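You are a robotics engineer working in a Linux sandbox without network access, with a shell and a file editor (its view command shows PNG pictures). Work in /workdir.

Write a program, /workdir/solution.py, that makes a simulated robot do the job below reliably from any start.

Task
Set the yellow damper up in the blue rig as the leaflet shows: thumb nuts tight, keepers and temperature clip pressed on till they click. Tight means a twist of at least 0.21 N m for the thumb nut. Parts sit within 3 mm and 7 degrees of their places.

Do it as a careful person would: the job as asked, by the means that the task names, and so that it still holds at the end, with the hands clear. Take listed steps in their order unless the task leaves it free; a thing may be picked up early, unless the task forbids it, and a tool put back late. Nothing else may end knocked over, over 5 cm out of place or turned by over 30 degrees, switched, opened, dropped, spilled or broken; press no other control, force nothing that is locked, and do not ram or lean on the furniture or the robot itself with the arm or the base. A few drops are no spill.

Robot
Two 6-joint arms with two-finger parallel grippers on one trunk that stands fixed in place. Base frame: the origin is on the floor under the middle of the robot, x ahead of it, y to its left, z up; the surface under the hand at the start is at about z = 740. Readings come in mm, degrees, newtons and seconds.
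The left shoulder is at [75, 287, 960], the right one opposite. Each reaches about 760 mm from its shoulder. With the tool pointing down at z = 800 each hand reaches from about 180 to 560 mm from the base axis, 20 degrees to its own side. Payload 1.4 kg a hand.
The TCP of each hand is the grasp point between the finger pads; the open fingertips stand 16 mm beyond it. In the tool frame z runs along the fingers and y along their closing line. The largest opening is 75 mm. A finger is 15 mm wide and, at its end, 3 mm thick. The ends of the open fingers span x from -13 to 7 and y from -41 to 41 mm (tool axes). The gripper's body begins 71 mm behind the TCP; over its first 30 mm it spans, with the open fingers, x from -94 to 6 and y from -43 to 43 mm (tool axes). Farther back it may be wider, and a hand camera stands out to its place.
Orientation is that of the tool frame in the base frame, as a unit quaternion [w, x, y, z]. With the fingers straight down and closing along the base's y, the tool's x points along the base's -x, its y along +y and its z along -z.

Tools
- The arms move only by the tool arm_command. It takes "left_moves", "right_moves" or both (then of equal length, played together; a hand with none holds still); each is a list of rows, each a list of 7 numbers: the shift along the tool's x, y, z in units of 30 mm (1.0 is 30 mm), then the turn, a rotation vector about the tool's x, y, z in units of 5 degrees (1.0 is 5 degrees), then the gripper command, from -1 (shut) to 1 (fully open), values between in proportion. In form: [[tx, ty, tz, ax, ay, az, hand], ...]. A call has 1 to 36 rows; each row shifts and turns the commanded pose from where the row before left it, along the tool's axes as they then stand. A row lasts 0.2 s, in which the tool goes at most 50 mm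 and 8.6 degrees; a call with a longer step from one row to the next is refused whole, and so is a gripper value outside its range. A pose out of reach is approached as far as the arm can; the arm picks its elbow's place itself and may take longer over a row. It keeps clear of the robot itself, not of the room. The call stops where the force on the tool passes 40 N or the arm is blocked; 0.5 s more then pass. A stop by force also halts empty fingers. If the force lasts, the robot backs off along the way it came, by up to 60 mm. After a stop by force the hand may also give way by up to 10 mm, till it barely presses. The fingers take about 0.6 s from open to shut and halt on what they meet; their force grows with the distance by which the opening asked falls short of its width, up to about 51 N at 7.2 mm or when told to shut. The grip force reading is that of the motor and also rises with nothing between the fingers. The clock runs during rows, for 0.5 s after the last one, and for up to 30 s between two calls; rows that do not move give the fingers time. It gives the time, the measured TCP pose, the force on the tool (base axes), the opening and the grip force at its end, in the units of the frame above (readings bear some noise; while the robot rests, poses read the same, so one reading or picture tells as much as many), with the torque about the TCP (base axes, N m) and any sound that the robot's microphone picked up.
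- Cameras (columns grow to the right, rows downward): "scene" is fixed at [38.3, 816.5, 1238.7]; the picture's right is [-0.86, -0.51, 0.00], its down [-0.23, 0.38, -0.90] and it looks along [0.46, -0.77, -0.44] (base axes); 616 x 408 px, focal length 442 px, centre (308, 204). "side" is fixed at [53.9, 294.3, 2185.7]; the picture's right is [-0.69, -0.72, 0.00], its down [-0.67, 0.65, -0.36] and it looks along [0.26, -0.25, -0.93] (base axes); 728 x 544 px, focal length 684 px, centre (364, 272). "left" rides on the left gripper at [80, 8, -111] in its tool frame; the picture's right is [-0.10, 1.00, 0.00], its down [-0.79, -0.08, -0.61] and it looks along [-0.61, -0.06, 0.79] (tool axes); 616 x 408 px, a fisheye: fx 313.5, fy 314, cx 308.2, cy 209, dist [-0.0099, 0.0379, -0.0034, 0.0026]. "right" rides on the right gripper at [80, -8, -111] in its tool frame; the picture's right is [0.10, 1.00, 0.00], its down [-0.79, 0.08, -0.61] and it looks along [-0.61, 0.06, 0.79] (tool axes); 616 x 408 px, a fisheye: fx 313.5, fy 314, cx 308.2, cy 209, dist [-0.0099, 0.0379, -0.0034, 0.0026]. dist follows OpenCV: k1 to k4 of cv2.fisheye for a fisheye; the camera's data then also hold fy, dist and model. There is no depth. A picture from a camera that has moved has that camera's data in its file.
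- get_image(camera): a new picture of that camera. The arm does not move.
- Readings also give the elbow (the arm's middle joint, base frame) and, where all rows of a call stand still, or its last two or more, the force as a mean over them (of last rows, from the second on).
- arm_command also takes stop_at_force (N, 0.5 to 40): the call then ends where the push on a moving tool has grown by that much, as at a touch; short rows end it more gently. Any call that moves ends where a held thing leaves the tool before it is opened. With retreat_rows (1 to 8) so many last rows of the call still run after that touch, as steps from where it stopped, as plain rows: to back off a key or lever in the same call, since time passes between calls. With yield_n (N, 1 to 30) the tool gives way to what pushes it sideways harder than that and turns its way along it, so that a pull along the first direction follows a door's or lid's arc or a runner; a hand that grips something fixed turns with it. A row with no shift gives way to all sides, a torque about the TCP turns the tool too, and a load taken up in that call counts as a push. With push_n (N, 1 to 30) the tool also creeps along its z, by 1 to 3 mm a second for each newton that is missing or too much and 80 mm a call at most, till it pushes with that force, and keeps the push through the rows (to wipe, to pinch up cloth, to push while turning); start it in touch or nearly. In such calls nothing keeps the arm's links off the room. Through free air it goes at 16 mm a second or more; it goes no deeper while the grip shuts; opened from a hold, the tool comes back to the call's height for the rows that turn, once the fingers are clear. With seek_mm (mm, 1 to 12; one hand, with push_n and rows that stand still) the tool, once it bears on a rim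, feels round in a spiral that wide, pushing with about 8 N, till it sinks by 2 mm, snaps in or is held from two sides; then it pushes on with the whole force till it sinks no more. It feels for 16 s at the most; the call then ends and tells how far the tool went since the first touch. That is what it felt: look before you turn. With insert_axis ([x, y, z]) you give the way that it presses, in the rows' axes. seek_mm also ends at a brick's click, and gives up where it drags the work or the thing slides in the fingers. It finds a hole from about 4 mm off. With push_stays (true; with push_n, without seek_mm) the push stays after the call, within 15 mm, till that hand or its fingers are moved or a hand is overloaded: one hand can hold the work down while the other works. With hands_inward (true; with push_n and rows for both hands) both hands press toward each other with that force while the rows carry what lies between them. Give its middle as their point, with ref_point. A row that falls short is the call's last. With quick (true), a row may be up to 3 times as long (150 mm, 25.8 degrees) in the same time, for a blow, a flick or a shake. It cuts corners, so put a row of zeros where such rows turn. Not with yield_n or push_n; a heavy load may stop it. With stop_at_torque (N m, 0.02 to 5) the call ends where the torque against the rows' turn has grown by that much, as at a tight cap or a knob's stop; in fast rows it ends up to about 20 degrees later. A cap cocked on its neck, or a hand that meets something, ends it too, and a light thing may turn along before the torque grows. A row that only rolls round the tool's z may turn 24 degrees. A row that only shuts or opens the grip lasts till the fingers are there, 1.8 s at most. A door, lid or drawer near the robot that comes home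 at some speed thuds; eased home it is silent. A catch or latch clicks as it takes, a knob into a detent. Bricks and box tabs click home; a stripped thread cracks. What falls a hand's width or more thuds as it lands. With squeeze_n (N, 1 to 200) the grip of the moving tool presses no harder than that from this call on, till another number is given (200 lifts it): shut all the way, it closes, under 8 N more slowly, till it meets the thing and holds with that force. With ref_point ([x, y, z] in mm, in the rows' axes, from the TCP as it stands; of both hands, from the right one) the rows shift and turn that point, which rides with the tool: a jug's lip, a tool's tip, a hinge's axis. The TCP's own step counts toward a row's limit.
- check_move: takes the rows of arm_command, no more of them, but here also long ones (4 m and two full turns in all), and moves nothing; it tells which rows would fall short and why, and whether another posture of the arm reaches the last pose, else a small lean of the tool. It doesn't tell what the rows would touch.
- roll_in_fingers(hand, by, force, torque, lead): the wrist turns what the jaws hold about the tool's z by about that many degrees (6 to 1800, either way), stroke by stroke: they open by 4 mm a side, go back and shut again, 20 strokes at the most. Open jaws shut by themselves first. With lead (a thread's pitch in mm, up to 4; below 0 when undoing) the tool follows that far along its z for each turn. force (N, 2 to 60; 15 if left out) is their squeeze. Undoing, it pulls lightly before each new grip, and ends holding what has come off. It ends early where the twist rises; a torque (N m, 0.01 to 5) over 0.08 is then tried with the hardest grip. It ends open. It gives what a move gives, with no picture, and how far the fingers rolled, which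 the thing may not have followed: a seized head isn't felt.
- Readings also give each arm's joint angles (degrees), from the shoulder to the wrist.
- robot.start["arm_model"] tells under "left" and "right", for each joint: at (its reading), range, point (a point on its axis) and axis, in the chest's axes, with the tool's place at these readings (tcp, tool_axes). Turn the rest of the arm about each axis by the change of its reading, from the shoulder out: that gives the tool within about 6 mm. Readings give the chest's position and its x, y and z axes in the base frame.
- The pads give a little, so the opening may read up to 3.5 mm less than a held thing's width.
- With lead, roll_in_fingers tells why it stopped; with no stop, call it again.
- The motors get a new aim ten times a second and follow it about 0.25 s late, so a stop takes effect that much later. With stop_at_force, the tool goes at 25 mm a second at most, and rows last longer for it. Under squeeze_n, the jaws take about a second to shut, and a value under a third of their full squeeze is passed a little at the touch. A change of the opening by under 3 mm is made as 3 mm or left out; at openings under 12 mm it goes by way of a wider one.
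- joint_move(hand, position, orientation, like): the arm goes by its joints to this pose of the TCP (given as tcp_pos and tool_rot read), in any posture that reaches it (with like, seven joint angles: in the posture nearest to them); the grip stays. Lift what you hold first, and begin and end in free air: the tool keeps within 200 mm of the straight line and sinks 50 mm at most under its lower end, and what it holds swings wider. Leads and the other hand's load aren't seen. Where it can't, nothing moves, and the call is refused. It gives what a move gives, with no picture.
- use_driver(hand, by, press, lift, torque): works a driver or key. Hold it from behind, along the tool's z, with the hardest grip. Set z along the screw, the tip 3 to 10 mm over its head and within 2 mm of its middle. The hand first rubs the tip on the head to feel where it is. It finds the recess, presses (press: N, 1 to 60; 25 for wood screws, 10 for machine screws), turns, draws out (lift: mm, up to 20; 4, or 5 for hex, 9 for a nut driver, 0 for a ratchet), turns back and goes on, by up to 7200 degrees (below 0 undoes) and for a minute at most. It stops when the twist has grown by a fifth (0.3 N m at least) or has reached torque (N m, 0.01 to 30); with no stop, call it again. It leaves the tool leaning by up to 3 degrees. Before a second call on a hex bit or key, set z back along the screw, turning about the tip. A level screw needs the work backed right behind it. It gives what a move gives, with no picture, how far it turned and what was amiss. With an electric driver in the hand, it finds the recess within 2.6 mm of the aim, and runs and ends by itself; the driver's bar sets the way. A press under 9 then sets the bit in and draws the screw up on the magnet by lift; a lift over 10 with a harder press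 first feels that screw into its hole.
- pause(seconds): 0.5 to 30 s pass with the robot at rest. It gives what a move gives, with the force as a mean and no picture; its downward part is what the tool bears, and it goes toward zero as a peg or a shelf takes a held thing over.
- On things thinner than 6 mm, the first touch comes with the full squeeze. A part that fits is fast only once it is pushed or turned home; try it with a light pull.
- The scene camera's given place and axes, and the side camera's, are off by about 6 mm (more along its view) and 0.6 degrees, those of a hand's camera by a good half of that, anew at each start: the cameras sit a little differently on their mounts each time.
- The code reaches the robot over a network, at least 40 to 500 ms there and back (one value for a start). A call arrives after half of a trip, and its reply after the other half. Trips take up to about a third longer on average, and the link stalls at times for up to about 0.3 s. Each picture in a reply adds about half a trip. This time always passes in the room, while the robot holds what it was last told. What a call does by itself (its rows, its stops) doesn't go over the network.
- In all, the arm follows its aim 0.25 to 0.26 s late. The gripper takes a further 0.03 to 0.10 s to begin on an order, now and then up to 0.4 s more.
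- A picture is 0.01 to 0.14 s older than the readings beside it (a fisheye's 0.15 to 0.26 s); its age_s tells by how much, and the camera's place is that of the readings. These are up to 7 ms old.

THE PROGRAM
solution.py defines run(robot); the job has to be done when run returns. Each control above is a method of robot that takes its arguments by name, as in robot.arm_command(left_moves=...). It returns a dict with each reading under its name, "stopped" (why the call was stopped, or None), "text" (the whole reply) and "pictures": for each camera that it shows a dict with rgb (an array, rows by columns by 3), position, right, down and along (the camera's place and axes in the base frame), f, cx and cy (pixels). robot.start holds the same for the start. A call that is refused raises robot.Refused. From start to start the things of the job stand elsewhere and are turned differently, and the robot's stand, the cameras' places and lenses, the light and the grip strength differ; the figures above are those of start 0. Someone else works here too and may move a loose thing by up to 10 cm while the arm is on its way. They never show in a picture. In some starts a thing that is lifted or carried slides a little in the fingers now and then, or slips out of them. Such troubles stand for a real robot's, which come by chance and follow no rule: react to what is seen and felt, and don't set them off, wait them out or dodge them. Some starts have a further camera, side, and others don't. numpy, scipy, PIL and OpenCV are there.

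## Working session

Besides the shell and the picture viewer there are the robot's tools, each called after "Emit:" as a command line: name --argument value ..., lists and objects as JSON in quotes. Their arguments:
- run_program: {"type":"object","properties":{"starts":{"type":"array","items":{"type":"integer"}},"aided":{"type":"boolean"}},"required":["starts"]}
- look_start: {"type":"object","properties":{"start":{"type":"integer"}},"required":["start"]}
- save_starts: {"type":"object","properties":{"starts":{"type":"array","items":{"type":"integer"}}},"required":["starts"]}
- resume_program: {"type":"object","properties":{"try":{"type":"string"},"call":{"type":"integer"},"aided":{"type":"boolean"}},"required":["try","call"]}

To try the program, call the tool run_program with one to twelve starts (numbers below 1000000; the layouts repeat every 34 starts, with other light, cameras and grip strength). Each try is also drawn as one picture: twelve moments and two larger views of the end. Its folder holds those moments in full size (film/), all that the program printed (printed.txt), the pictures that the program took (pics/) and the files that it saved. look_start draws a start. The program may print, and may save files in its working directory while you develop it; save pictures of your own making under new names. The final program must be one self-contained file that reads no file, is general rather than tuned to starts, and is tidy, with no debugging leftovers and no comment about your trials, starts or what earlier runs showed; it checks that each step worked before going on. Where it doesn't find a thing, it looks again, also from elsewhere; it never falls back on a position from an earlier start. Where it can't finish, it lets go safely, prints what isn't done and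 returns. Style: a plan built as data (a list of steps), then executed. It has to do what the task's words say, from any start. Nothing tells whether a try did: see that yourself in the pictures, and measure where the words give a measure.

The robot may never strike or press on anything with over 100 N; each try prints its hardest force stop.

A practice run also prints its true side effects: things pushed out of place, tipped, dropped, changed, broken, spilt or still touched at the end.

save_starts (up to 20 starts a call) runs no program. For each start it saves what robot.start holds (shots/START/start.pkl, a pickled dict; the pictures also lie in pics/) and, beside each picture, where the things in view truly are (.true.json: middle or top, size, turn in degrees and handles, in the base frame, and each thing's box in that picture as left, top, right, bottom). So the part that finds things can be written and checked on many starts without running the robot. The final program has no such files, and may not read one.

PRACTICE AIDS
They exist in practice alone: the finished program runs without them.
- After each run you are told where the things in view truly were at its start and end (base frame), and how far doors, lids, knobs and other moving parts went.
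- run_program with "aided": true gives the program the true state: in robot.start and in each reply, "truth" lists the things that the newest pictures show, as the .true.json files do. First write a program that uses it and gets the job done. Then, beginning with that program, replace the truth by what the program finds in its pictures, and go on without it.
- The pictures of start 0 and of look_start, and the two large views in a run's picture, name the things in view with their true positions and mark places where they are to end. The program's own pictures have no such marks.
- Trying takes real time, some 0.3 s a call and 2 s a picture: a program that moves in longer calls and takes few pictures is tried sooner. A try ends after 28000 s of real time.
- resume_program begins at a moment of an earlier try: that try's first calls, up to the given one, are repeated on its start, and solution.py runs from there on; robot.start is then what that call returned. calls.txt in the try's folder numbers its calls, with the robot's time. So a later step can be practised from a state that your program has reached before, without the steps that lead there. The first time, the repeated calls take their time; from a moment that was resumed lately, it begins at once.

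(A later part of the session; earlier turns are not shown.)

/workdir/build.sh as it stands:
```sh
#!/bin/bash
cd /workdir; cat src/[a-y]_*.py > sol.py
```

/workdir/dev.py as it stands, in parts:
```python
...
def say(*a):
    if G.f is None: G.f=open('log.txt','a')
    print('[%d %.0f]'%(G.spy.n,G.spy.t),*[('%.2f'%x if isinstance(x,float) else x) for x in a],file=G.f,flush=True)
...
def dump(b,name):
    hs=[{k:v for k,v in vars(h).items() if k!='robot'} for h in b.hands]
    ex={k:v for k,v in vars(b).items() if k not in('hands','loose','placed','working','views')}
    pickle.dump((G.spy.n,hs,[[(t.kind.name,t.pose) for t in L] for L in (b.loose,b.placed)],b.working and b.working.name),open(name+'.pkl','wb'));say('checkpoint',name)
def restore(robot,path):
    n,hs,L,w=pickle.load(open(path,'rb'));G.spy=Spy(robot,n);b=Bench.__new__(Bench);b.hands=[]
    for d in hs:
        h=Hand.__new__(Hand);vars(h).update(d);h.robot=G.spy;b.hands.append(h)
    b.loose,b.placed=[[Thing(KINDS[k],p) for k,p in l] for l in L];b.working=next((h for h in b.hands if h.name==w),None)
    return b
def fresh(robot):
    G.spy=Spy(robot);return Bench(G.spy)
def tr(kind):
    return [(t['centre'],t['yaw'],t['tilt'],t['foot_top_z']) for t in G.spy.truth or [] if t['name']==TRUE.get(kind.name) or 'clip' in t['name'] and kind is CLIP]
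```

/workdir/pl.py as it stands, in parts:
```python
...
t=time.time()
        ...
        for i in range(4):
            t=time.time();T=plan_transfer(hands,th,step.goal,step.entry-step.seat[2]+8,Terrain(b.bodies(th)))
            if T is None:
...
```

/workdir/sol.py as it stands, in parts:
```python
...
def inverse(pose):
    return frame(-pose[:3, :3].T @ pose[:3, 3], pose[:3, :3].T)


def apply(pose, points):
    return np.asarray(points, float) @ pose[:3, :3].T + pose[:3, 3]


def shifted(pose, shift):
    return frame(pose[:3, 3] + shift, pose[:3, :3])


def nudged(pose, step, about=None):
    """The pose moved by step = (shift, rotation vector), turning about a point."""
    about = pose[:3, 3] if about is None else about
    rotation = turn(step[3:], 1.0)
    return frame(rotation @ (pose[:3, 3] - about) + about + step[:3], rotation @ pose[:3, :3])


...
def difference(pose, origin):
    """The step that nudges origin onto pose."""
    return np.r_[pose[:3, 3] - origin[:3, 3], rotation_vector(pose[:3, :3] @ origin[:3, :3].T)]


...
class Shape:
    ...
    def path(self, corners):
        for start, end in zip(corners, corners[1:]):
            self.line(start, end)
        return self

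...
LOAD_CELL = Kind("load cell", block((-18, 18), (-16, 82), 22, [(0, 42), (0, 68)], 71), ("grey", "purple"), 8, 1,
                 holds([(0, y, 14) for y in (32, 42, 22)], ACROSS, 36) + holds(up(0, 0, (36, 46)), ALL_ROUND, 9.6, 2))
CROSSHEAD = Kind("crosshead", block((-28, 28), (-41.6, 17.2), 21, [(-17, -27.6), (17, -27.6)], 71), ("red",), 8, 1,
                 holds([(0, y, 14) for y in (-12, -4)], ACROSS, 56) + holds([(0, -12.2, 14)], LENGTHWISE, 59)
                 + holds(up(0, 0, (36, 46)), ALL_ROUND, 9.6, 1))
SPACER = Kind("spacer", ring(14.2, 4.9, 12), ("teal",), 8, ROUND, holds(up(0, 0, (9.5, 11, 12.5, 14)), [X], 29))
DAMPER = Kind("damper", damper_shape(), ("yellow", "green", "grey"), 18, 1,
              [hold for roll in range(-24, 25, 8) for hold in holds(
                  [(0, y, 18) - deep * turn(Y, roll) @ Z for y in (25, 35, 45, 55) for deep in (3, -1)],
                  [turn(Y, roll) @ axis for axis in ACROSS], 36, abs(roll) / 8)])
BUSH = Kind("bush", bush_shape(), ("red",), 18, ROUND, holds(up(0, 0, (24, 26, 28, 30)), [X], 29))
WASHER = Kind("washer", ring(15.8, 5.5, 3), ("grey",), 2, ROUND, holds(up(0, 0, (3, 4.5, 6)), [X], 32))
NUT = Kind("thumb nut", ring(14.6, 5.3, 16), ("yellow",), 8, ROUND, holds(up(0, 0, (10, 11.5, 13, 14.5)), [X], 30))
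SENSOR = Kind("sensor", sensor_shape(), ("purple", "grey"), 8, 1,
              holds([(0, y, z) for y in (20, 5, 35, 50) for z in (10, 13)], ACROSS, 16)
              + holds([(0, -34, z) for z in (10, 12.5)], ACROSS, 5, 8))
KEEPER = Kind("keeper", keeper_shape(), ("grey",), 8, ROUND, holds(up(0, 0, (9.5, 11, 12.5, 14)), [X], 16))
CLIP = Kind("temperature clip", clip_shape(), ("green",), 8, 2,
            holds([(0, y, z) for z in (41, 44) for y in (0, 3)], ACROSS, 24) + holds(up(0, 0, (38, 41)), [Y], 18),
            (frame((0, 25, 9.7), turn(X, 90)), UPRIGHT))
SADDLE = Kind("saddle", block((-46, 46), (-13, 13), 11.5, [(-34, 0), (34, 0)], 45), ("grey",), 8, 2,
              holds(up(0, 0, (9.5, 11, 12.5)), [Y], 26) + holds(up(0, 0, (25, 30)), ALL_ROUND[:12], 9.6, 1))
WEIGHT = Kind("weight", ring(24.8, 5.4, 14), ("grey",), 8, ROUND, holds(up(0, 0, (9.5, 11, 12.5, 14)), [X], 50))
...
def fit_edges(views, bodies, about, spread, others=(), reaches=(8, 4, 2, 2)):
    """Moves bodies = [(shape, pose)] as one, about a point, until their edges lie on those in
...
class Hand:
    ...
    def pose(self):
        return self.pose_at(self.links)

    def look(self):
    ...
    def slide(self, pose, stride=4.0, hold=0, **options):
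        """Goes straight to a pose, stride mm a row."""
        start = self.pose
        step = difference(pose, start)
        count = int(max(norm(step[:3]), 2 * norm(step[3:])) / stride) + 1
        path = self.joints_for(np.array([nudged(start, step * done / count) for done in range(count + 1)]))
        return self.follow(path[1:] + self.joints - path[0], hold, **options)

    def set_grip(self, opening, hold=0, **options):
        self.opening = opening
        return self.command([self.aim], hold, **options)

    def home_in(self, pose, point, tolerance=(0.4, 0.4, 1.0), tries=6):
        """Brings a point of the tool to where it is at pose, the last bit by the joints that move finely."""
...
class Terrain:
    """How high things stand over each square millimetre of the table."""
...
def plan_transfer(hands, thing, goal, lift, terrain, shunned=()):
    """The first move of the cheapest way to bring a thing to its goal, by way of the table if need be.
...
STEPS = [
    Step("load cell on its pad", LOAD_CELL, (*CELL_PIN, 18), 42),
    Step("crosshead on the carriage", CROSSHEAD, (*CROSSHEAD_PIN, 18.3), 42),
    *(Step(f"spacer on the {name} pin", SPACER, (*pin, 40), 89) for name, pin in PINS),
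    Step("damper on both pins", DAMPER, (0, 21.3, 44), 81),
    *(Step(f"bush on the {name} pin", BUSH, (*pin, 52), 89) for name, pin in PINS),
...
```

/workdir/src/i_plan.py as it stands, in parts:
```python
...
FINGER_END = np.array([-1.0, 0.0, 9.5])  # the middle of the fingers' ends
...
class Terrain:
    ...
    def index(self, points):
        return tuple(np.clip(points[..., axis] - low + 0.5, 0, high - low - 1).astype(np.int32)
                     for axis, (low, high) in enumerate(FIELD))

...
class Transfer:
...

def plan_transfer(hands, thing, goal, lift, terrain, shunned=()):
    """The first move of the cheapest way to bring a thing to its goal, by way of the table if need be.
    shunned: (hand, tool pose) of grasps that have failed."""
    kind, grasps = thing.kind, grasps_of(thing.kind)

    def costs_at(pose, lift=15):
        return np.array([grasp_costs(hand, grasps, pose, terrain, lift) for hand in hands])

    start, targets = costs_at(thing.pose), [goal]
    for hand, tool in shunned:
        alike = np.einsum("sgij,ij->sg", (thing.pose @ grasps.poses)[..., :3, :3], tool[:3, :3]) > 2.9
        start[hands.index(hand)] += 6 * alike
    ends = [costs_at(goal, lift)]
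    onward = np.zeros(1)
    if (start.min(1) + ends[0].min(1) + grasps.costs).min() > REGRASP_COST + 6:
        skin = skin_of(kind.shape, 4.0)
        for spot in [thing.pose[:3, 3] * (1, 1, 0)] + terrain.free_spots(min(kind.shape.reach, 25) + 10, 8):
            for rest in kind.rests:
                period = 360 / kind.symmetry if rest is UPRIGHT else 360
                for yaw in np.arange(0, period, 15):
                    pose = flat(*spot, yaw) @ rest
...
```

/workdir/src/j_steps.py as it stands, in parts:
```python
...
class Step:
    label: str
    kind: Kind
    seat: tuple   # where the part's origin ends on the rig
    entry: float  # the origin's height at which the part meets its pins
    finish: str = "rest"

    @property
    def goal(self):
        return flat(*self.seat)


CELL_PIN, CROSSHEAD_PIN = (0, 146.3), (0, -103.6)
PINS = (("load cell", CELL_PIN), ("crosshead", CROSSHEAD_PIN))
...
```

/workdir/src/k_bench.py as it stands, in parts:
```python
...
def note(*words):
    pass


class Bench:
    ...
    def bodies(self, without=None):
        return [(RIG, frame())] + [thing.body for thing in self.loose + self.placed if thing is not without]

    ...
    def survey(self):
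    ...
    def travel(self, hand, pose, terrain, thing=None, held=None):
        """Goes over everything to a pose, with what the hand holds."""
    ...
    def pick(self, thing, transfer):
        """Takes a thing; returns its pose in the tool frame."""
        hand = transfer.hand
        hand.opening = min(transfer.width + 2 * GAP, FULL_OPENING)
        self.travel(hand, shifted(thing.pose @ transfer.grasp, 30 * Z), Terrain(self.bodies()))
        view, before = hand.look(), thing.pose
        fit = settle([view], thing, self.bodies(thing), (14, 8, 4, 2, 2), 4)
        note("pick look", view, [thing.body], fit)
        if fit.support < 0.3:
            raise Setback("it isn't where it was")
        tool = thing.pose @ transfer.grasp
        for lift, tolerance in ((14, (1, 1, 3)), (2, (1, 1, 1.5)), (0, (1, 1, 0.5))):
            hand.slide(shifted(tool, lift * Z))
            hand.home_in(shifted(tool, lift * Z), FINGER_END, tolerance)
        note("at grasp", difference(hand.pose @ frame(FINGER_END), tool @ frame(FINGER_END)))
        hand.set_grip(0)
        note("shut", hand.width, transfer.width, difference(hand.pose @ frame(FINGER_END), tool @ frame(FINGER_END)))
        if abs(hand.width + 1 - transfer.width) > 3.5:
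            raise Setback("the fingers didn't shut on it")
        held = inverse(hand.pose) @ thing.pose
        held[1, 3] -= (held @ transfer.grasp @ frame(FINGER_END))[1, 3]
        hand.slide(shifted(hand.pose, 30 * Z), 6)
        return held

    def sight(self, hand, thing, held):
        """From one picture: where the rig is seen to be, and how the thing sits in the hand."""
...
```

```bash
cd /workdir && cat >> src/k_bench.py <<'E'
    def line_up(self, hand, thing, held, target, lift):
        """Brings a held thing over its place on the rig, by eye. Returns the tool's pose for that place."""
        self.travel(hand, shifted(target, (lift + 14) * Z) @ inverse(held), Terrain(self.bodies(thing)), thing, held)
        for height in (lift + 4, lift + 2):
            rig, held = self.sight(hand, thing, held)
            tool = rig @ target @ inverse(held)
            hand.slide(shifted(tool, height * Z))
            hand.home_in(shifted(tool, height * Z), held[:3, 3])
            note("lined up", difference(hand.pose @ held, shifted(rig @ target, height * Z)))
        return tool, held
E
./build.sh
cat > solution.py <<'E'
import sys; sys.path.insert(0,'/workdir')
from dev import *
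def run(robot):
    b=fresh(robot);b.survey();dump(b,'c0')
    for step in STEPS[:2]:
        th=max([t for t in b.loose if t.kind is step.kind],key=lambda t:t.pose[1,3]);lift=step.entry-step.seat[2]
        T=plan_transfer(b.hands,th,step.goal,lift+8,Terrain(b.bodies(th)));h=T.hand
        say(step.label,h.name,T.cost,T.width,T.final)
        held=b.pick(th,T)
        tool,held=b.line_up(h,th,held,T.target,lift)
        b.sight(h,th,held)
        for z in np.arange(lift,-5,-3):
            h.slide(shifted(tool,z*Z),2,1)
            say('z',z,difference(h.pose@held,shifted(tool@held,z*Z)),h.force)
            if (h.pose@held)[2,3]-T.target[2,3]-z>4: break
        b.sight(h,th,held)
        h.set_grip(min(T.width+10,75),2)
        h.slide(shifted(h.pose,50*Z),8)
        th.pose=T.target;b.loose.remove(th);b.placed.append(th)
        v=h.look();f=fit_edges([v],[th.body],th.pose[:3,3],(2,2,8,1,1,2));note('after',v,[(th.kind.shape,nudged(th.pose,f.step))],f)
E
```

```text
(no output)
```

Emit:
run_program --starts '[27,0]'

```text
start 27: the program crashed; ended at 150 s after 58 calls; force stops 0; side effects: none; picture: runs/013_start27/film.png
truly, at the start (base frame, mm): load cell middle [610.0, 401.0, 775.0], turned -112.0 degrees; crosshead block middle [503.0, -235.0, 775.0], turned 89.0 degrees; test damper middle [265.0, 98.0, 758.0], turned -85.0 degrees; eye spacer middle [592.0, 301.0, 746.0], turned -148.0 degrees; eye bush middle [282.0, 396.0, 753.0], turned 102.0 degrees; eye washer middle [395.0, 471.0, 760.0], turned -110.0 degrees; load weight middle [341.0, -400.0, 747.0], turned 61.0 degrees; eye spacer middle [581.0, -179.0, 746.0], turned -130.0 degrees; eye bush middle [585.0, -42.0, 753.0], turned -53.0 degrees; eye washer middle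 [374.0, 415.0, 760.0], turned -110.0 degrees; load weight middle [312.0, -95.0, 747.0], turned -164.0 degrees; stroke sensor middle [333.0, 66.0, 748.0], turned -98.0 degrees; load saddle middle [482.0, -385.0, 762.0], turned -127.0 degrees; thumb nut middle [298.0, 482.0, 748.0], turned -7.0 degrees; sensor keeper middle [327.0, 320.0, 747.0], turned -139.0 degrees; thumb nut middle [263.0, -177.0, 748.0], turned -69.0 degrees
truly, at the end (base frame, mm): load cell middle [610.0, 401.0, 775.0], turned -112.0 degrees; crosshead block middle [503.0, -235.0, 775.0], turned 89.0 degrees; test damper middle [265.0, 98.0, 758.0], turned -85.0 degrees; eye spacer middle [592.0, 301.0, 746.0], turned -148.0 degrees; eye bush middle [282.0, 396.0, 753.0], turned 102.0 degrees; eye washer middle [395.0, 471.0, 760.0], turned -110.0 degrees; load weight middle [341.0, -400.0, 747.0], turned 61.0 degrees; eye spacer middle [581.0, -179.0, 746.0], turned -130.0 degrees; eye bush middle [585.0, -42.0, 753.0], turned -53.0 degrees; eye washer middle [374.0, 415.0, 760.0], turned -110.0 degrees; load weight middle [312.0, -95.0, 747.0], turned -164.0 degrees; stroke sensor middle [333.0, 66.0, 748.0], turned -98.0 degrees; load saddle middle [482.0, -385.0, 762.0], turned -127.0 degrees; thumb nut middle [298.0, 482.0, 748.0], turned -7.0 degrees; sensor keeper middle [327.0, 320.0, 747.0], turned -139.0 degrees; thumb nut middle [263.0, -177.0, 748.0], turned -69.0 degrees
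Traceback (most recent call last):
  File "solution.py", line 6, in run
    th=max([t for t in b.loose if t.kind is step.kind],key=lambda t:t.pose[1,3]);lift=step.entry-step.seat[2]
ValueError: max() iterable argument is empty

start 0: the program ran to its end; ended at 269 s after 150 calls; force stops 0; side effects: none; picture: runs/013_start0/film.png
truly, at the start (base frame, mm): load cell middle [594.0, 312.0, 775.0], turned -65.0 degrees; crosshead block middle [373.0, -368.0, 775.0], turned 142.0 degrees; test damper middle [298.0, -68.0, 758.0], turned -89.0 degrees; eye spacer middle [378.0, 448.0, 746.0], turned 140.0 degrees; eye bush middle [646.0, 138.0, 753.0], turned 30.0 degrees; eye washer middle [413.0, 335.0, 760.0], turned -57.0 degrees; load weight middle [560.0, -331.0, 747.0], turned 106.0 degrees; eye spacer middle [398.0, -213.0, 746.0], turned -94.0 degrees; eye bush middle [413.0, -89.0, 753.0], turned -24.0 degrees; eye washer middle [446.0, 285.0, 760.0], turned -57.0 degrees; load weight middle [468.0, -519.0, 747.0], turned 161.0 degrees; stroke sensor middle [350.0, -67.0, 748.0], turned -88.0 degrees; load saddle middle [723.0, -280.0, 762.0], turned 171.0 degrees; thumb nut middle [474.0, 434.0, 748.0], turned 126.0 degrees; sensor keeper middle [339.0, 119.0, 747.0], turned -66.0 degrees; thumb nut middle [629.0, -270.0, 748.0], turned 53.0 degrees
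truly, at the end (base frame, mm): load cell middle [515.0, 156.0, 795.0], turned -90.0 degrees; crosshead block middle [516.0, -138.0, 795.0], turned -91.0 degrees; test damper middle [298.0, -68.0, 758.0], turned -89.0 degrees; eye spacer middle [378.0, 448.0, 746.0], turned 140.0 degrees; eye bush middle [646.0, 138.0, 753.0], turned 30.0 degrees; eye washer middle [413.0, 335.0, 760.0], turned -57.0 degrees; load weight middle [560.0, -331.0, 747.0], turned 106.0 degrees; eye spacer middle [398.0, -213.0, 746.0], turned -94.0 degrees; eye bush middle [413.0, -89.0, 753.0], turned -24.0 degrees; eye washer middle [446.0, 285.0, 760.0], turned -57.0 degrees; load weight middle [468.0, -519.0, 747.0], turned 161.0 degrees; stroke sensor middle [350.0, -67.0, 748.0], turned -88.0 degrees; load saddle middle [723.0, -280.0, 762.0], turned 171.0 degrees; thumb nut middle [474.0, 434.0, 748.0], turned 126.0 degrees; sensor keeper middle [339.0, 119.0, 747.0], turned -66.0 degrees; thumb nut middle [629.0, -270.0, 748.0], turned 53.0 degrees
```

```bash
cd /workdir && cat runs/013_start0/log.txt | cut -c1-220; cat runs/013_start27/log.txt | cut -c1-400; ls runs/013_start0/o runs/013_start27
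```

```text
[58 132] calibrated 22 77.87 [-0.01 -0.   -0.    0.14  0.01  0.14 -0.66  0.82  0.64  0.   -0.54  0.42 -0.09  0.   -0.   -1.22 -1.28  0.63  0.34 -0.69  1.34 -0.01  0.64  0.03  0.21  0.64 -0.   -0.07 -0.1  -0.62 -1.69 -0.3
  0.    0.63  0.48  0.13  0.1  -0.   -0.15  1.66 -0.11 -0.17 -1.55 -1.84  0.01 -0.64 -0.37 -0.21  0.48  0.  ]
[58 132] checkpoint c0
[58 132] load cell on its pad left 5.78 9.60 True
[60 154] pick look step [-0.12  0.41 -0.   -0.    0.   -0.37] sup 0.35 n 365
[74 170] at grasp [-1.9  -0.18  0.01  0.16  1.12  0.25]
[75 171] shut 9.00 9.60 [-1.94  0.16 -0.03  0.31  1.13  0.53]
[78 176] rig step [ 1.09  0.28  0.59 -0.07  0.06 -0.14] sup 0.70 n 920
[78 176] held step [ 2.35 -2.19 -3.94 -0.18 -1.34 -1.06] sup 0.59 n 288
[80 179] lined up [ 0.27 -0.32 -0.88 -0.13 -0.31  0.22]
[81 179] rig step [ 0.83  1.   -0.2   0.09  0.09 -0.02] sup 0.67 n 959
[81 179] held step [ 0.09 -0.13 -0.23  0.16 -0.08 -0.03] sup 0.62 n 287
[82 180] lined up [ 0.28  0.14 -0.41  0.08 -0.2   0.06]
[83 180] rig step [ 1.29  1.81  0.33  0.08  0.04 -0.09] sup 0.67 n 970
[83 180] held step [ 0.05 -0.02 -0.08  0.09 -0.    0.04] sup 0.63 n 287
[84 181] z 24 [-0.04 -0.53  0.08 -0.08  0.23 -0.14] [-4.1  1.1 -2.5]
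[85 182] z 21 [ 0.36 -0.09  1.61 -0.03 -0.01 -0.08] [ 0.2  0.7 -0.4]
[86 184] z 18 [ 3.12 -0.32  1.69 -0.13 -0.73  0.06] [0.1 0.5 0.2]
[87 185] z 15 [ 2.57 -0.31 -1.4  -0.06 -0.4   0.04] [-1.   0.7 -0.3]
[88 186] z 12 [ 2.36 -0.82  1.5  -0.06 -0.4  -0.02] [ 2.1  0.1 -0.9]
[89 188] z 9 [ 2.44 -1.15  2.36 -0.24 -0.67 -0.06] [ 2.1  0.1 -1.1]
[90 189] z 6 [ 2.23 -1.49  1.15 -0.27 -0.47 -0.11] [ 0.2 -0.1 -0.4]
[91 191] z 3 [ 2.03 -1.41  1.86 -0.24 -0.39 -0.11] [ 1.6 -0.1  0.5]
[92 192] z 0 [ 2.2  -0.39  1.92 -0.15 -0.55  0.01] [ 1.2 -0.4 -0.4]
[93 194] z -3 [ 2.32 -0.21  0.9  -0.08 -0.42  0.14] [1.1 0.4 2. ]
[94 194] rig step [ 0.23  1.04 -0.32  0.13  0.1   0.05] sup 0.61 n 905
[94 194] held step [ 0.38 -0.1  -0.3   0.28 -0.02 -0.41] sup 0.63 n 287
[97 198] after step [ 0.97  0.75 -1.81 -0.54 -1.   -0.68] sup 0.59 n 371
[97 198] crosshead on the carriage right 3.75 56.00 True
[100 209] pick look step [ 2.42 -0.84 -0.    0.   -0.   -0.21] sup 0.51 n 327
[116 227] at grasp [ 0.32  0.49 -3.28  0.11 -0.03 -0.04]
[117 228] shut 55.80 56.00 [ 0.52  0.65 -3.27  0.11 -0.06 -0.01]
[120 237] rig step [ 2.02  0.84 -0.13  0.06 -0.18  0.13] sup 0.70 n 279
[120 237] held step [-0.24  1.55 -2.13  0.01 -0.12  0.18] sup 0.72 n 224
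[127 245] lined up [-0.29 -0.6  -0.13 -0.67  0.22 -0.01]
[128 245] rig step [ 2.07  0.69 -0.04  0.36 -0.13 -0.02] sup 0.77 n 295
[128 245] held step [-0.06  0.18 -0.18  0.07  0.07  0.08] sup 0.71 n 225
[135 252] lined up [-0.4  -0.42 -1.05 -0.03 -0.22 -0.07]
[136 252] rig step [ 0.99  0.85 -0.16  0.36 -0.07 -0.03] sup 0.76 n 299
[136 252] held step [-0.02  0.08 -0.11  0.21 -0.    0.04] sup 0.74 n 225
[137 254] z 23.70 [-0.02 -0.23  0.15 -0.17  0.09  0.29] [-4.6 -1.1 -2.1]
[138 255] z 20.70 [-0.1  -0.47  1.94 -0.1  -0.03  0.2 ] [ 0.7 -0.4  2.3]
[139 256] z 17.70 [-1.23 -0.61 -2.58 -0.01  0.25 -0.31] [-0.2 -0.7  0. ]
[140 257] z 14.70 [-0.35 -0.06 -1.11  0.06  0.23 -0.04] [-5.2 -1.1 -2.1]
[141 258] z 11.70 [-1.3  -0.51 -2.13  0.07  0.1   0.05] [ 2.  -0.6 -0.4]
[142 259] z 8.70 [ 0.4  -0.29  1.9  -0.02  0.06  0.04] [-5.1 -2.4 -1.9]
[143 261] z 5.70 [-0.54 -0.6  -1.74  0.    0.04 -0.11] [-0.7 -1.  -1.2]
[144 262] z 2.70 [ 0.65 -0.1   0.55 -0.24 -0.16 -0.02] [-5.8 -2.5 -1.1]
[145 263] z -0.30 [-0.89 -0.5   0.98 -0.31  0.16 -0.01] [-1.2 -0.4 -0.8]
[146 265] z -3.30 [-1.05 -0.54  3.28 -0.17  0.25  0.09] [-3.2 -1.4  0.7]
[147 265] rig step [ 2.4  -0.06 -0.31  0.41 -0.01 -0.16] sup 0.73 n 280
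[147 265] held step [ 0.   -0.09  0.04 -0.   -0.01  0.08] sup 0.57 n 224
[150 268] after step [ 2.07 -0.23  3.07  0.09  0.07 -0.83] sup 0.73 n 328
[58 150] calibrated 21 72.33 [-0.01 -0.2   0.03  0.02  0.23 -0.04 -0.63  0.57  0.25 -0.   -0.89 -0.21  0.36  0.46  0.   -0.05 -0.89 -0.27  0.96 -0.51  0.94  0.02  0.3   1.06  0.28 -0.23 -0.    0.24 -0.04  0.07  2.11  0.54 -1.04
 -0.    0.    0.67  0.46  0.19 -0.   -0.77  1.13  0.08  0.31 -0.2  -1.43 -0.02 -0.29  0.47  0.41 -0.14  0.  ]
[58 150] checkpoint c0
runs/013_start0/o:
0060.jpg
0078.jpg
0081.jpg
0083.jpg
0094.jpg
0097.jpg
0100.jpg
0120.jpg
0128.jpg
0136.jpg
0147.jpg
0150.jpg

runs/013_start27:
c0.pkl
calls.log
calls.txt
film
film.png
log.txt
pics
printed.txt
solution.py
```

```bash
cd /workdir && cat > sh.py <<'E'
# sh.py run n1,n2,... [cols] [scale] : sheet of overlays
import sys,cv2,numpy as np,glob
d=glob.glob('runs/'+sys.argv[1])[0];ns=sys.argv[2].split(',');cols=int(sys.argv[3]) if sys.argv[3:] else 2;k=float(sys.argv[4]) if sys.argv[4:] else .6
ims=[]
for n in ns:
    im=cv2.imread('%s/o/%04d.jpg'%(d,int(n)))
    if sys.argv[5:]:
        x0,y0,x1,y1=map(int,sys.argv[5].split(','));im=im[y0:y1,x0:x1]
    im=cv2.resize(im,None,fx=k,fy=k,interpolation=cv2.INTER_AREA);cv2.putText(im,n,(5,18),0,.6,(0,255,255),2);ims.append(im)
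while len(ims)%cols: ims.append(ims[0]*0)
cv2.imwrite('v/a.png',np.vstack([np.hstack(ims[i:i+cols]) for i in range(0,len(ims),cols)]))
E
python sh.py 013_start0 60,81,97,100,128,150 2 .62
```

```text
(no output)
```

View /workdir/v/a.png

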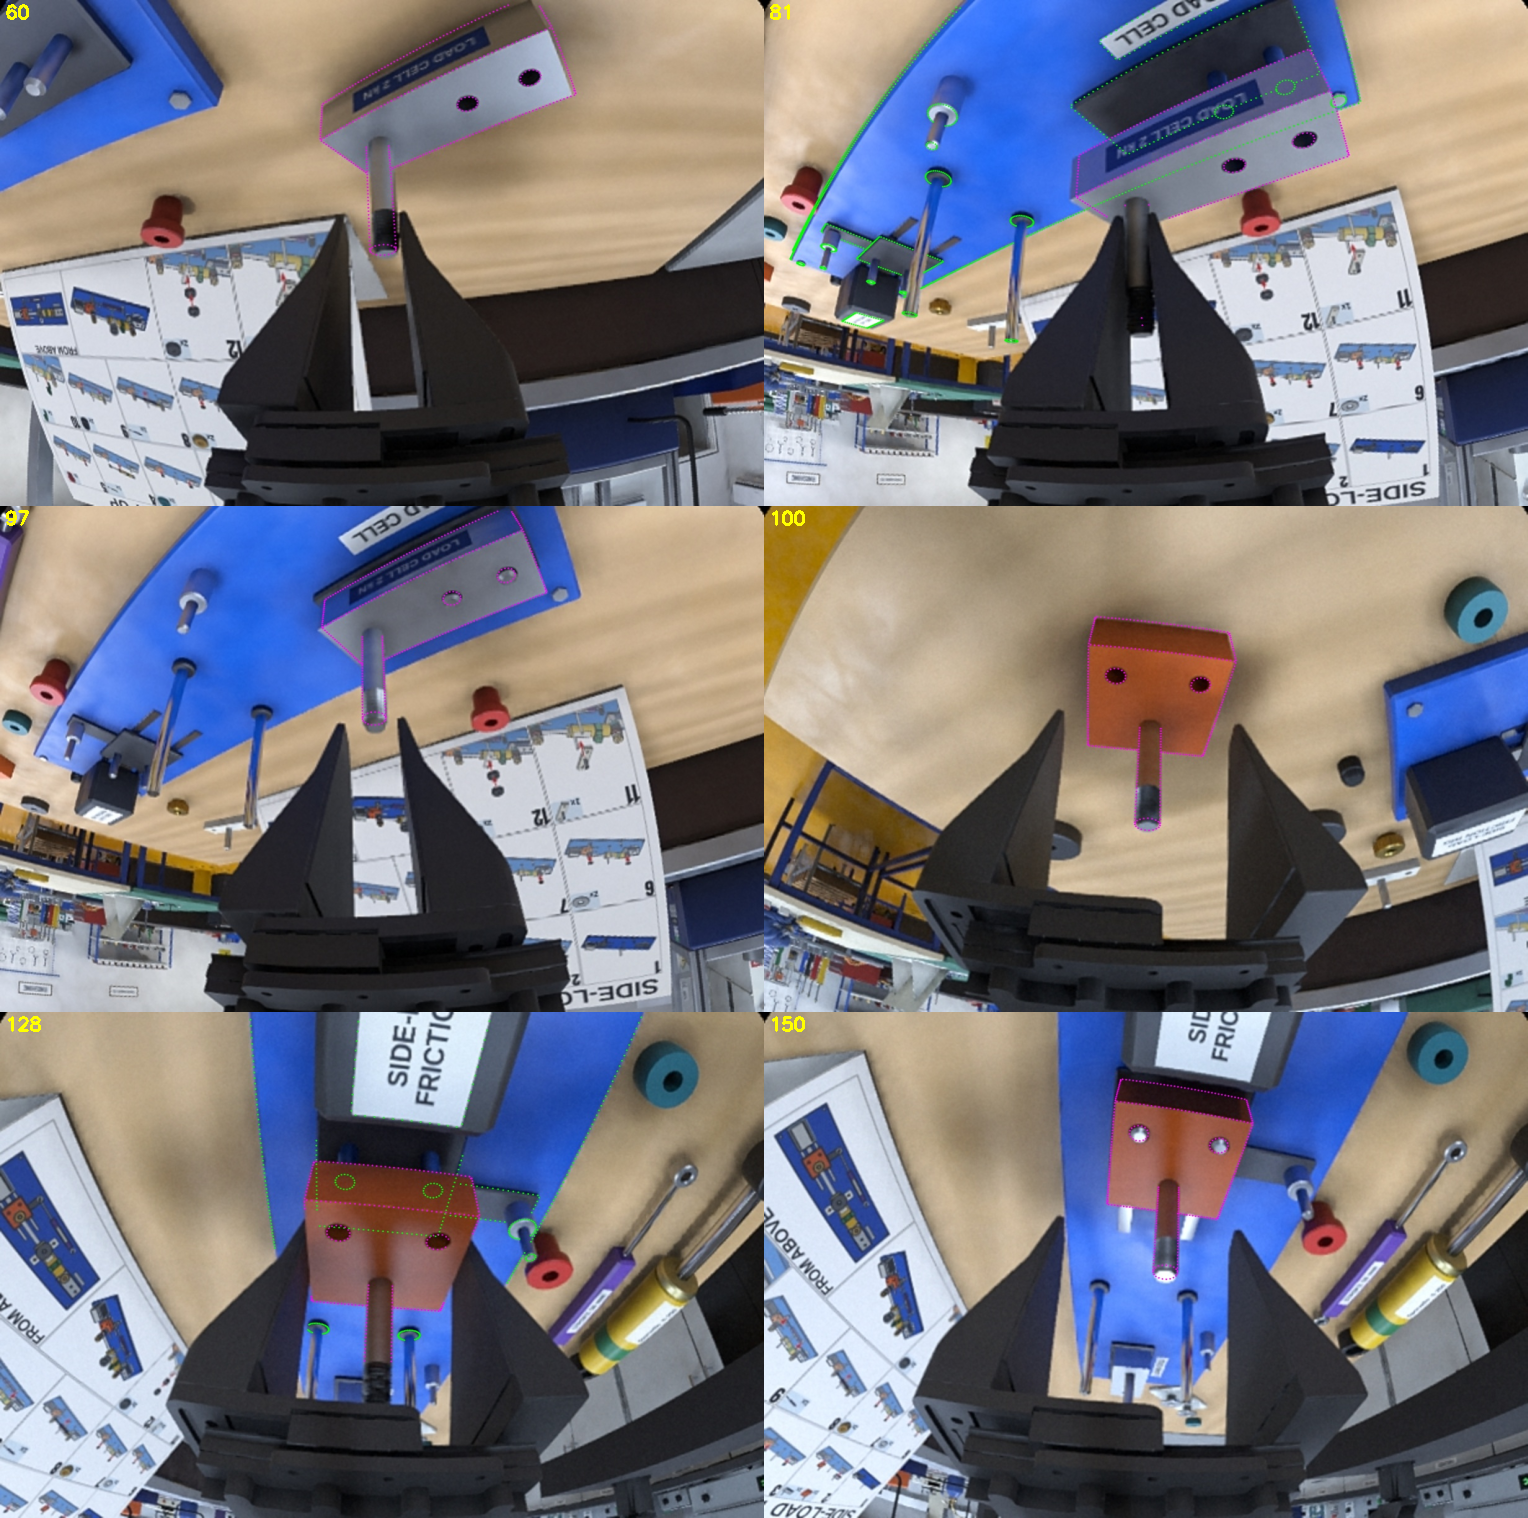

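```bash
cd /workdir && python - <<'E'
def sub(f,a,b):
    s=open(f).read();assert a in s,(f,a);open(f,'w').write(s.replace(a,b))
s=open('src/j_steps.py').read()
a=s.index('CELL_PIN, CROSS');b=s.index('TO_FIND')
s=s[:a]+'''PINS = (("load cell", (0, 146.0)), ("crosshead", (0, -104.0)))
STUDS = (("left", (-66, 92)), ("right", (-66, -108)))
STEPS = [
    Step("load cell on its pad", LOAD_CELL, (*PINS[0][1], 20), 42),
    Step("crosshead on the carriage", CROSSHEAD, (*PINS[1][1], 20), 42),
    *(Step(f"spacer on the {name} pin", SPACER, (*pin, 41), 90, 2) for name, pin in PINS),
    Step("damper on both pins", DAMPER, (0, 21, 44), 81),
    *(Step(f"bush on the {name} pin", BUSH, (*pin, 52), 90, 6) for name, pin in PINS),
    *(Step(f"washer on the {name} pin", WASHER, (*pin, 79), 90, 3) for name, pin in PINS),
    *(Step(f"thumb nut tight on the {name} pin", NUT, (*pin, 82), 90, 0, "screw") for name, pin in PINS),
    Step("sensor on its studs", SENSOR, (-66, -8, 28), 46),
    *(Step(f"keeper on the {name} stud", KEEPER, (*stud, 39), 51, 0, "click") for name, stud in STUDS),
    Step("temperature clip on the green band", CLIP, (0, 86, 53.6), 72, 0, "click"),
    Step("saddle on its posts", SADDLE, (0, 27, 80), 101.5),
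    Step("first weight on the saddle", WEIGHT, (0, 27, 91.5), 125),
    Step("second weight on the saddle", WEIGHT, (0, 27, 105.5), 125),
]
'''+s[b:]
s=s.replace('''    finish: str''','''    drop: float = 0.0  # how far over its seat it may be let go
    finish: str''')
open('src/j_steps.py','w').write(s)
sub('src/i_plan.py','def plan_transfer(hands, thing, goal, lift, terrain, shunned=()):','def plan_transfer(hands, thing, step, terrain, shunned=()):')
sub('src/i_plan.py','start, targets = costs_at(thing.pose), [goal]','start, targets = costs_at(thing.pose), [step.goal]')
sub('src/i_plan.py','ends = [costs_at(goal, lift)]','ends = [costs_at(shifted(step.goal, step.drop * Z), step.entry - step.seat[2] - step.drop + 8)]')
sub('pl.py','th,step.goal,step.entry-step.seat[2]+8,Terrain','th,step,Terrain')
sub('src/k_bench.py','''((14, (1, 1, 3)), (2, (1, 1, 1.5)), (0, (1, 1, 0.5))):''','''((14, (1.2, 1.2, 4)), (0, (1.2, 1.2, 1.3))):''')
sub('src/k_bench.py','hand.home_in(shifted(tool, height * Z), held[:3, 3])','hand.home_in(shifted(tool, height * Z), held[:3, 3], (0.5, 0.5, 2))')
sub('src/k_bench.py','for height in (lift + 4, lift + 2):','for height in (lift + 6, lift + 3):')
E
./build.sh
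cat > ex.py <<'E'
from dev import *
def simple(b,i,stop=None):
    step=STEPS[i];hs=b.hands
    while True:
        th=max([t for t in b.loose if t.kind is step.kind],key=lambda t:t.pose[1,3]);lift=step.entry-step.seat[2]
        T=plan_transfer(hs,th,step,Terrain(b.bodies(th)));h=T.hand;tl=th.pose@T.grasp
        say('==',step.label,h.name,T.cost,T.width,T.final,'pitch',-np.degrees(np.arcsin(tl[2,0])),'at',apply(T.grasp,FINGER_END))
        held=b.pick(th,T)
        if T.final: break
        b.travel(h,shifted(T.target,20*Z)@inverse(held),Terrain(b.bodies(th)),th,held)
        rig,held=b.sight(h,th,held);h.slide(shifted(T.target,-2*Z)@inverse(held),4,1)
        th.pose=T.target;h.set_grip(min(T.width+10,75),2);h.slide(shifted(h.pose,30*Z),8)
    tool,held=b.line_up(h,th,held,T.target,lift)
    if stop=='above': return h,th,held,tool,T
    for z in (lift-9,-2):
        h.slide(shifted(tool,z*Z),3,1)
        say('z',z,difference(h.pose@held,tool@held),h.force)
    h.set_grip(min(T.width+10,75),2)
    h.slide(shifted(h.pose,30*Z),8)
    th.pose=T.target;b.loose.remove(th);b.placed.append(th)
    v=h.look();f=fit_edges([v],[th.body],th.pose[:3,3],(2,2,8,1,1,2),b.bodies(th));note('after',v,[(th.kind.shape,nudged(th.pose,f.step))],f,tr(th.kind))
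    dump(b,'c%d'%(i+1))
E
cat > solution.py <<'E'
import sys; sys.path.insert(0,'/workdir')
from ex import *
def run(robot):
    b=restore(robot,'/workdir/runs/013_start0/c0.pkl')
    for i in range(9): simple(b,i)
E
```

```text
(no output)
```

Emit:
resume_program --try "013_start0" --call 58 --aided true

```text
start 0: the program ran to its end; ended at 537 s after 267 calls; force stops 0; side effects: none; picture: runs/014_start0/film.png
truly, at the start (base frame, mm): load cell middle [594.0, 312.0, 775.0], turned -65.0 degrees; crosshead block middle [373.0, -368.0, 775.0], turned 142.0 degrees; test damper middle [298.0, -68.0, 758.0], turned -89.0 degrees; eye spacer middle [378.0, 448.0, 746.0], turned 140.0 degrees; eye bush middle [646.0, 138.0, 753.0], turned 30.0 degrees; eye washer middle [413.0, 335.0, 760.0], turned -57.0 degrees; load weight middle [560.0, -331.0, 747.0], turned 106.0 degrees; eye spacer middle [398.0, -213.0, 746.0], turned -94.0 degrees; eye bush middle [413.0, -89.0, 753.0], turned -24.0 degrees; eye washer middle [446.0, 285.0, 760.0], turned -57.0 degrees; load weight middle [468.0, -519.0, 747.0], turned 161.0 degrees; stroke sensor middle [350.0, -67.0, 748.0], turned -88.0 degrees; load saddle middle [723.0, -280.0, 762.0], turned 171.0 degrees; thumb nut middle [474.0, 434.0, 748.0], turned 126.0 degrees; sensor keeper middle [339.0, 119.0, 747.0], turned -66.0 degrees; thumb nut middle [629.0, -270.0, 748.0], turned 53.0 degrees
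truly, at the end (base frame, mm): load cell middle [514.0, 156.0, 795.0], turned -92.0 degrees; crosshead block middle [515.0, -137.0, 795.0], turned -90.0 degrees; test damper middle [511.0, 2.0, 802.0], turned -88.0 degrees; eye spacer middle [513.0, 125.0, 786.0], turned 82.0 degrees; eye bush middle [636.0, 106.0, 753.0], turned -38.0 degrees; eye washer middle [672.0, 269.0, 741.0], turned -179.0 degrees; load weight middle [560.0, -331.0, 747.0], turned 106.0 degrees; eye spacer middle [515.0, -124.0, 786.0], turned -93.0 degrees; eye bush middle [515.0, -124.0, 806.0], turned -28.0 degrees; eye washer middle [587.0, -183.0, 748.0], turned -105.0 degrees; load weight middle [468.0, -519.0, 747.0], turned 161.0 degrees; stroke sensor middle [350.0, -67.0, 748.0], turned -88.0 degrees; load saddle middle [723.0, -280.0, 762.0], turned 171.0 degrees; thumb nut middle [474.0, 434.0, 748.0], turned 126.0 degrees; sensor keeper middle [339.0, 119.0, 747.0], turned -66.0 degrees; thumb nut middle [629.0, -270.0, 748.0], turned 53.0 degrees
```

```bash
cd /workdir && grep -v "rig step\|pick look" runs/014_start0/log.txt | sed 's/\[([^]]*\].*//' | cut -c1-130
```

```text
[58 132] == load cell on its pad left 5.79 9.60 True pitch 30.00 at [ 0.  0. 36.]
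[66 146] at grasp [-0.45  0.95 -0.02  0.42  0.22  0.12]
[67 147] shut 9.20 9.60 [-0.56  1.88 -0.4   0.53  0.26  0.23]
[70 152] held step [ 3.05 -2.65 -3.83 -0.24 -1.46 -0.79] sup 0.59 n 290
[74 156] lined up [-0.27  0.46 -0.25  0.24  0.3   0.02]
[75 156] held step [ 0.16 -0.19 -0.29  0.29 -0.12  0.06] sup 0.61 n 287
[82 164] lined up [-0.74 -0.11  0.38 -0.08 -0.26 -0.12]
[83 166] z 13 [ 3.19 -1.35 19.33 -0.29 -0.79  0.26] [ 0.9 -0.1 -0.7]
[84 168] z -2 [ 2.42 -0.51 -0.66 -0.   -0.56 -0.05] [ 0.7  0.1 -0.2]
[87 171] after step [-0.97 -0.06 -1.24 -0.9   0.2  -0.39] sup 0.56 n 248 
[87 171] checkpoint c1
[87 171] == crosshead on the carriage right 3.75 56.00 True pitch 15.00 at [  0. -12.  14.]
[92 186] at grasp [-0.18  0.39 -0.65 -0.03  0.03 -0.03]
[93 187] shut 55.80 56.00 [ 0.57  0.31 -0.6  -0.04 -0.15 -0.12]
[96 196] held step [-0.25  2.15 -1.9   0.11 -0.17  0.1 ] sup 0.72 n 231
[97 197] lined up [ 0.09  0.37  1.63 -0.03 -0.22  0.43]
[98 197] held step [-0.08  0.25 -0.27  0.22  0.04  0.05] sup 0.75 n 231
[105 205] lined up [-0.09  0.09 -1.89  0.34  0.06  0.04]
[106 206] z 13 [-0.74 -0.18 16.11  0.31  0.12 -0.31] [ 0.  -0.3 -0.3]
[107 209] z -2 [-0.55  0.05 -0.82  0.04  0.3  -0.07] [-0.5  0.   1.4]
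[110 212] after step [ 1.01  0.47  0.   -0.05  0.11 -0.12] sup 0.81 n 234 
[110 212] checkpoint c2
[110 212] == spacer on the load cell pin left 2.87 29 True pitch 22.50 at [ 0.  0. 11.]
[120 232] at grasp [ 0.86 -0.23 -0.07 -0.01 -0.04 -0.07]
[121 233] shut 28.80 29 [ 0.96 -0.14 -0.08  0.01 -0.08 -0.06]
[124 239] held step [-1.73 -0.01  1.2  -0.33 -0.69  0.01] sup 0.65 n 104
[127 243] lined up [0.06 0.26 0.69 0.16 0.15 0.22]
[128 243] held step [-0.78  0.14  0.57  0.01  0.01  0.01] sup 0.66 n 104
[135 250] lined up [-0.26  0.54 -2.    0.13 -0.16  0.08]
[136 252] z 40 [-1.12  0.92 40.77  0.26  0.17  0.08] [0.8 1.1 0.6]
[137 256] z -2 [-0.6   0.97  0.71  0.2  -0.02  0.03] [-1.5  1.6  5.4]
[140 258] after step [ 0.78  0.22 -1.1   0.11  0.26  0.  ] sup 0.43 n 76 
[140 258] checkpoint c3
[140 258] == spacer on the crosshead pin right 2.95 29 True pitch 22.50 at [ 0.  0. 11.]
[152 281] at grasp [ 0.13 -0.74 -0.83 -0.09  0.06  0.24]
[153 282] shut 28.50 29 [ 0.13 -1.04 -0.94 -0.11  0.08  0.2 ]
[156 287] held step [-0.82 -0.05 -0.32  0.07 -0.1   0.  ] sup 0.67 n 101
[162 294] lined up [ 0.44 -0.44  1.81  0.25 -0.6   0.1 ]
[163 294] held step [-0.12 -0.06  0.1  -0.01  0.03  0.  ] sup 0.68 n 101
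[165 296] lined up [-0.04  0.16  1.15  0.3   0.04 -0.58]
[166 298] z 40 [-1.04 -0.2  42.39  0.12  0.27  0.2 ] [-0.1 -0.6  1.1]
[167 302] z -2 [-0.29  0.22  0.59 -0.1   0.15  0.07] [-0.7 -1.3  5.3]
[170 305] after step [ 1.09  0.18 -2.22 -0.04  0.52  0.  ] sup 0.52 n 76 
[170 305] checkpoint c4
[170 305] == damper on both pins left 5.73 36 True pitch 30.00 at [ 0. 35. 15.]
[181 330] at grasp [-0.1  -1.18  0.34 -0.22 -0.19 -0.2 ]
[182 331] shut 35.50 36 [-0.48 -2.01  0.47 -0.31 -0.23 -0.26]
[185 337] held step [-0.55  1.09 -0.09 -0.05 -0.11 -0.07] sup 0.56 n 377
[191 344] lined up [ 0.07  0.18 -0.46  0.31  0.04 -0.06]
[192 344] held step [-0.06  0.16  0.04  0.03 -0.04 -0.05] sup 0.58 n 376
[199 351] lined up [-0.85  0.55 -4.77  0.1   0.06  0.03]
[200 352] z 28 [ 0.75 -0.13 32.17 -0.08 -0.47 -0.22] [ 0.4  0.  -4.4]
[201 356] z -2 [ 2.48 -0.52  3.89 -0.28 -0.72  0.11] [-0.2 -0.7 -4.1]
[204 358] after step [ 2.84 -0.08  3.23  0.34  0.24  0.  ] sup 0.75 n 343 
[204 358] checkpoint c5
[204 358] == bush on the load cell pin left 6.26 29 True pitch 37.50 at [ 0.  0. 28.]
[215 374] at grasp [-0.66 -0.02 -0.69  0.2   0.18  0.05]
[216 376] shut 28.00 29 [-0.79  0.15 -0.77  0.21  0.22  0.07]
[219 380] held step [-0.61  0.56  0.38 -0.43 -0.05 -0.01] sup 0.55 n 144
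[222 384] lined up [-0.29 -0.34  1.09  0.2  -0.08  0.18]
[223 384] held step [-0.39  0.38  0.19  0.29  0.34  0.  ] sup 0.57 n 145
[229 391] lined up [-0.   -0.46 -0.93 -0.86  0.12 -0.1 ]
[230 392] z 29 [-0.05 -0.45 39.71 -0.73  0.09 -0.09] [-1.2  0.8  6.7]
[231 396] z -2 [13.93 -6.09 18.93 -1.75 -3.23  0.26] [-2.   2.2 13.2]
[234 398] after step [-0.6  -0.34 -0.95 -0.14  0.05 -0.  ] sup 0.39 n 63 
[234 398] checkpoint c6
[234 398] == bush on the crosshead pin right 3.16 29 True pitch 22.50 at [ 0.  0. 26.]
[241 417] at grasp [-0.92  0.47 -0.2   0.2   0.3  -0.05]
[242 418] shut 28.00 29 [-1.02  0.45 -0.25  0.2   0.32 -0.05]
[245 423] held step [-0.04  0.19 -0.96  0.08  0.09  0.01] sup 0.61 n 140
[252 431] lined up [-4.33 -2.56 -2.86 -0.44  0.78  0.44]
[253 431] held step [ 0.34  0.12  0.02 -0.27  1.15 -0.01] sup 0.56 n 142
[260 438] lined up [-0.71  0.22  0.36  0.12  0.26  0.36]
[261 440] z 29 [-0.24  0.1  30.86 -0.02 -0.08  0.17] [ 0.7 -0.5  1.4]
[262 443] z -2 [ 0.25  0.19 19.92 -0.07 -0.4  -0.13] [-1.1 -1.6 13.8]
[265 446] after step [ 0.2   0.07 -0.33 -0.02  0.04 -0.  ] sup 0.23 n 63 
[265 446] checkpoint c7
[265 446] == washer on the load cell pin left 5.94 32 True pitch -0.00 at [0. 0. 6.]
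[272 462] at grasp [ 0.59 -0.22 -0.66 -0.06 -0.09 -0.01]
[273 464] shut 30.80 32 [ 0.41  0.11 -0.76  0.06 -0.05  0.31]
[276 472] held step [-0.43  0.69 -0.11  1.86 -1.06  0.02] sup 0.68 n 109
[283 480] lined up [ 0.51  0.12  2.72 -0.   -0.62  0.03]
[284 480] held step [-0.07  0.11  0.11  0.41 -0.32  0.01] sup 0.77 n 110
[291 488] lined up [ 1.65 -0.18  4.9  -0.3  -0.68 -0.11]
[292 490] z 2 [ 2.51 -0.54 18.57 -0.42 -0.94  0.56] [-0.7 -1.2 18.5]
[293 492] z -2 [ 3.43 -0.8  17.11 -0.53 -1.31  0.19] [-1.4 -2.  19.8]
[296 495] after step [-0.93  1.7   0.89 -0.05 -0.05 -0.  ] sup 0.26 n 114 
[296 495] checkpoint c8
[296 495] == washer on the crosshead pin left 12.75 32 True pitch 37.50 at [0. 0. 6.]
[302 509] at grasp [-0.98 -0.14 -0.98 -0.35 -0.01  0.13]
[303 510] shut 30.80 32 [-0.36 -0.88 -0.9  -0.56 -0.15  0.03]
[306 517] held step [-0.27 -0.08  0.09 -0.35 -0.44 -0.01] sup 0.64 n 104
[313 524] lined up [-1.04 -1.34 -1.88  0.02  0.68  0.06]
[314 524] held step [-0.18 -0.07  0.01 -0.07  0.01 -0.01] sup 0.66 n 104
[320 531] lined up [ 0.47  0.23  1.14 -0.24 -0.46  0.04]
[321 532] z 2 [ 2.01 -1.15 14.09 -0.6  -0.85  0.03] [-0.7  1.   0.9]
[322 535] z -2 [ 4.61 -3.46  9.98 -1.16 -1.47  0.03] [-3.3  3.8  2.8]
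[325 537] after step [ 1.96  0.38 -0.09  0.04  0.53 -0.  ] sup 0.52 n 96 
[325 537] checkpoint c9
```

```bash
cd /workdir && cat > solution.py <<'E'
import sys; sys.path.insert(0,'/workdir')
from ex import *
def run(robot):
    b=restore(robot,'/workdir/runs/014_start0/c2.pkl')
    h,th,held,tool,T=simple(b,2,'above');lift=49
    for off in [(0,0),(2,0),(-2,0),(0,2),(0,-2),(3.5,0),(-3.5,0),(0,3.5),(0,-3.5),(5,0),(-5,0)]:
        tl=shifted(tool,(*off,lift+4));h.fix_aim();h.slide(tl);h.home_in(tl,held[:3,3],(.5,.5,2))
        t=G.spy.t;say('off',off,difference(h.pose@held,tool@held)[:3]-(0,0,lift))
        r=h.command([h.aim],0,push_n=8,seek_mm=5,insert_axis=(-h.pose[2,:3]).tolist());h.aim_is_known=False
        say('  seek',r,G.spy.t-t,difference(h.pose@held,tool@held)-(0,0,lift,0,0,0),h.force)
        h.fix_aim();h.slide(shifted(h.pose,(tool[2,3]+lift+8-h.pose[2,3])*Z),4)
        r,held=b.sight(h,th,held)
```

```text
bash: warning: here-document at line 113 delimited by end-of-file (wanted `E')
```

Emit:
resume_program --try "014_start0" --call 110

```text
start 0: the program ran to its end; ended at 536 s after 122 calls; force stops 0; side effects: w rig spacer0 is still touched; picture: runs/015_start0/film.png
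truly, at the start (base frame, mm): load cell middle [594.0, 312.0, 775.0], turned -65.0 degrees; crosshead block middle [373.0, -368.0, 775.0], turned 142.0 degrees; test damper middle [298.0, -68.0, 758.0], turned -89.0 degrees; eye spacer middle [378.0, 448.0, 746.0], turned 140.0 degrees; eye bush middle [646.0, 138.0, 753.0], turned 30.0 degrees; eye washer middle [413.0, 335.0, 760.0], turned -57.0 degrees; load weight middle [560.0, -331.0, 747.0], turned 106.0 degrees; eye spacer middle [398.0, -213.0, 746.0], turned -94.0 degrees; eye bush middle [413.0, -89.0, 753.0], turned -24.0 degrees; eye washer middle [446.0, 285.0, 760.0], turned -57.0 degrees; load weight middle [468.0, -519.0, 747.0], turned 161.0 degrees; stroke sensor middle [350.0, -67.0, 748.0], turned -88.0 degrees; load saddle middle [723.0, -280.0, 762.0], turned 171.0 degrees; thumb nut middle [474.0, 434.0, 748.0], turned 126.0 degrees; sensor keeper middle [339.0, 119.0, 747.0], turned -66.0 degrees; thumb nut middle [629.0, -270.0, 748.0], turned 53.0 degrees
truly, at the end (base frame, mm): load cell middle [514.0, 156.0, 795.0], turned -92.0 degrees; crosshead block middle [515.0, -138.0, 795.0], turned -90.0 degrees; test damper middle [298.0, -68.0, 758.0], turned -89.0 degrees; eye spacer middle [516.0, 124.0, 837.0], turned 89.0 degrees; eye bush middle [646.0, 138.0, 753.0], turned 30.0 degrees; eye washer middle [413.0, 335.0, 760.0], turned -57.0 degrees; load weight middle [560.0, -331.0, 747.0], turned 106.0 degrees; eye spacer middle [398.0, -213.0, 746.0], turned -94.0 degrees; eye bush middle [413.0, -89.0, 753.0], turned -24.0 degrees; eye washer middle [446.0, 285.0, 760.0], turned -57.0 degrees; load weight middle [468.0, -519.0, 747.0], turned 161.0 degrees; stroke sensor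 middle [350.0, -67.0, 748.0], turned -88.0 degrees; load saddle middle [723.0, -280.0, 762.0], turned 171.0 degrees; thumb nut middle [474.0, 434.0, 748.0], turned 126.0 degrees; sensor keeper middle [339.0, 119.0, 747.0], turned -66.0 degrees; thumb nut middle [629.0, -270.0, 748.0], turned 53.0 degrees
```

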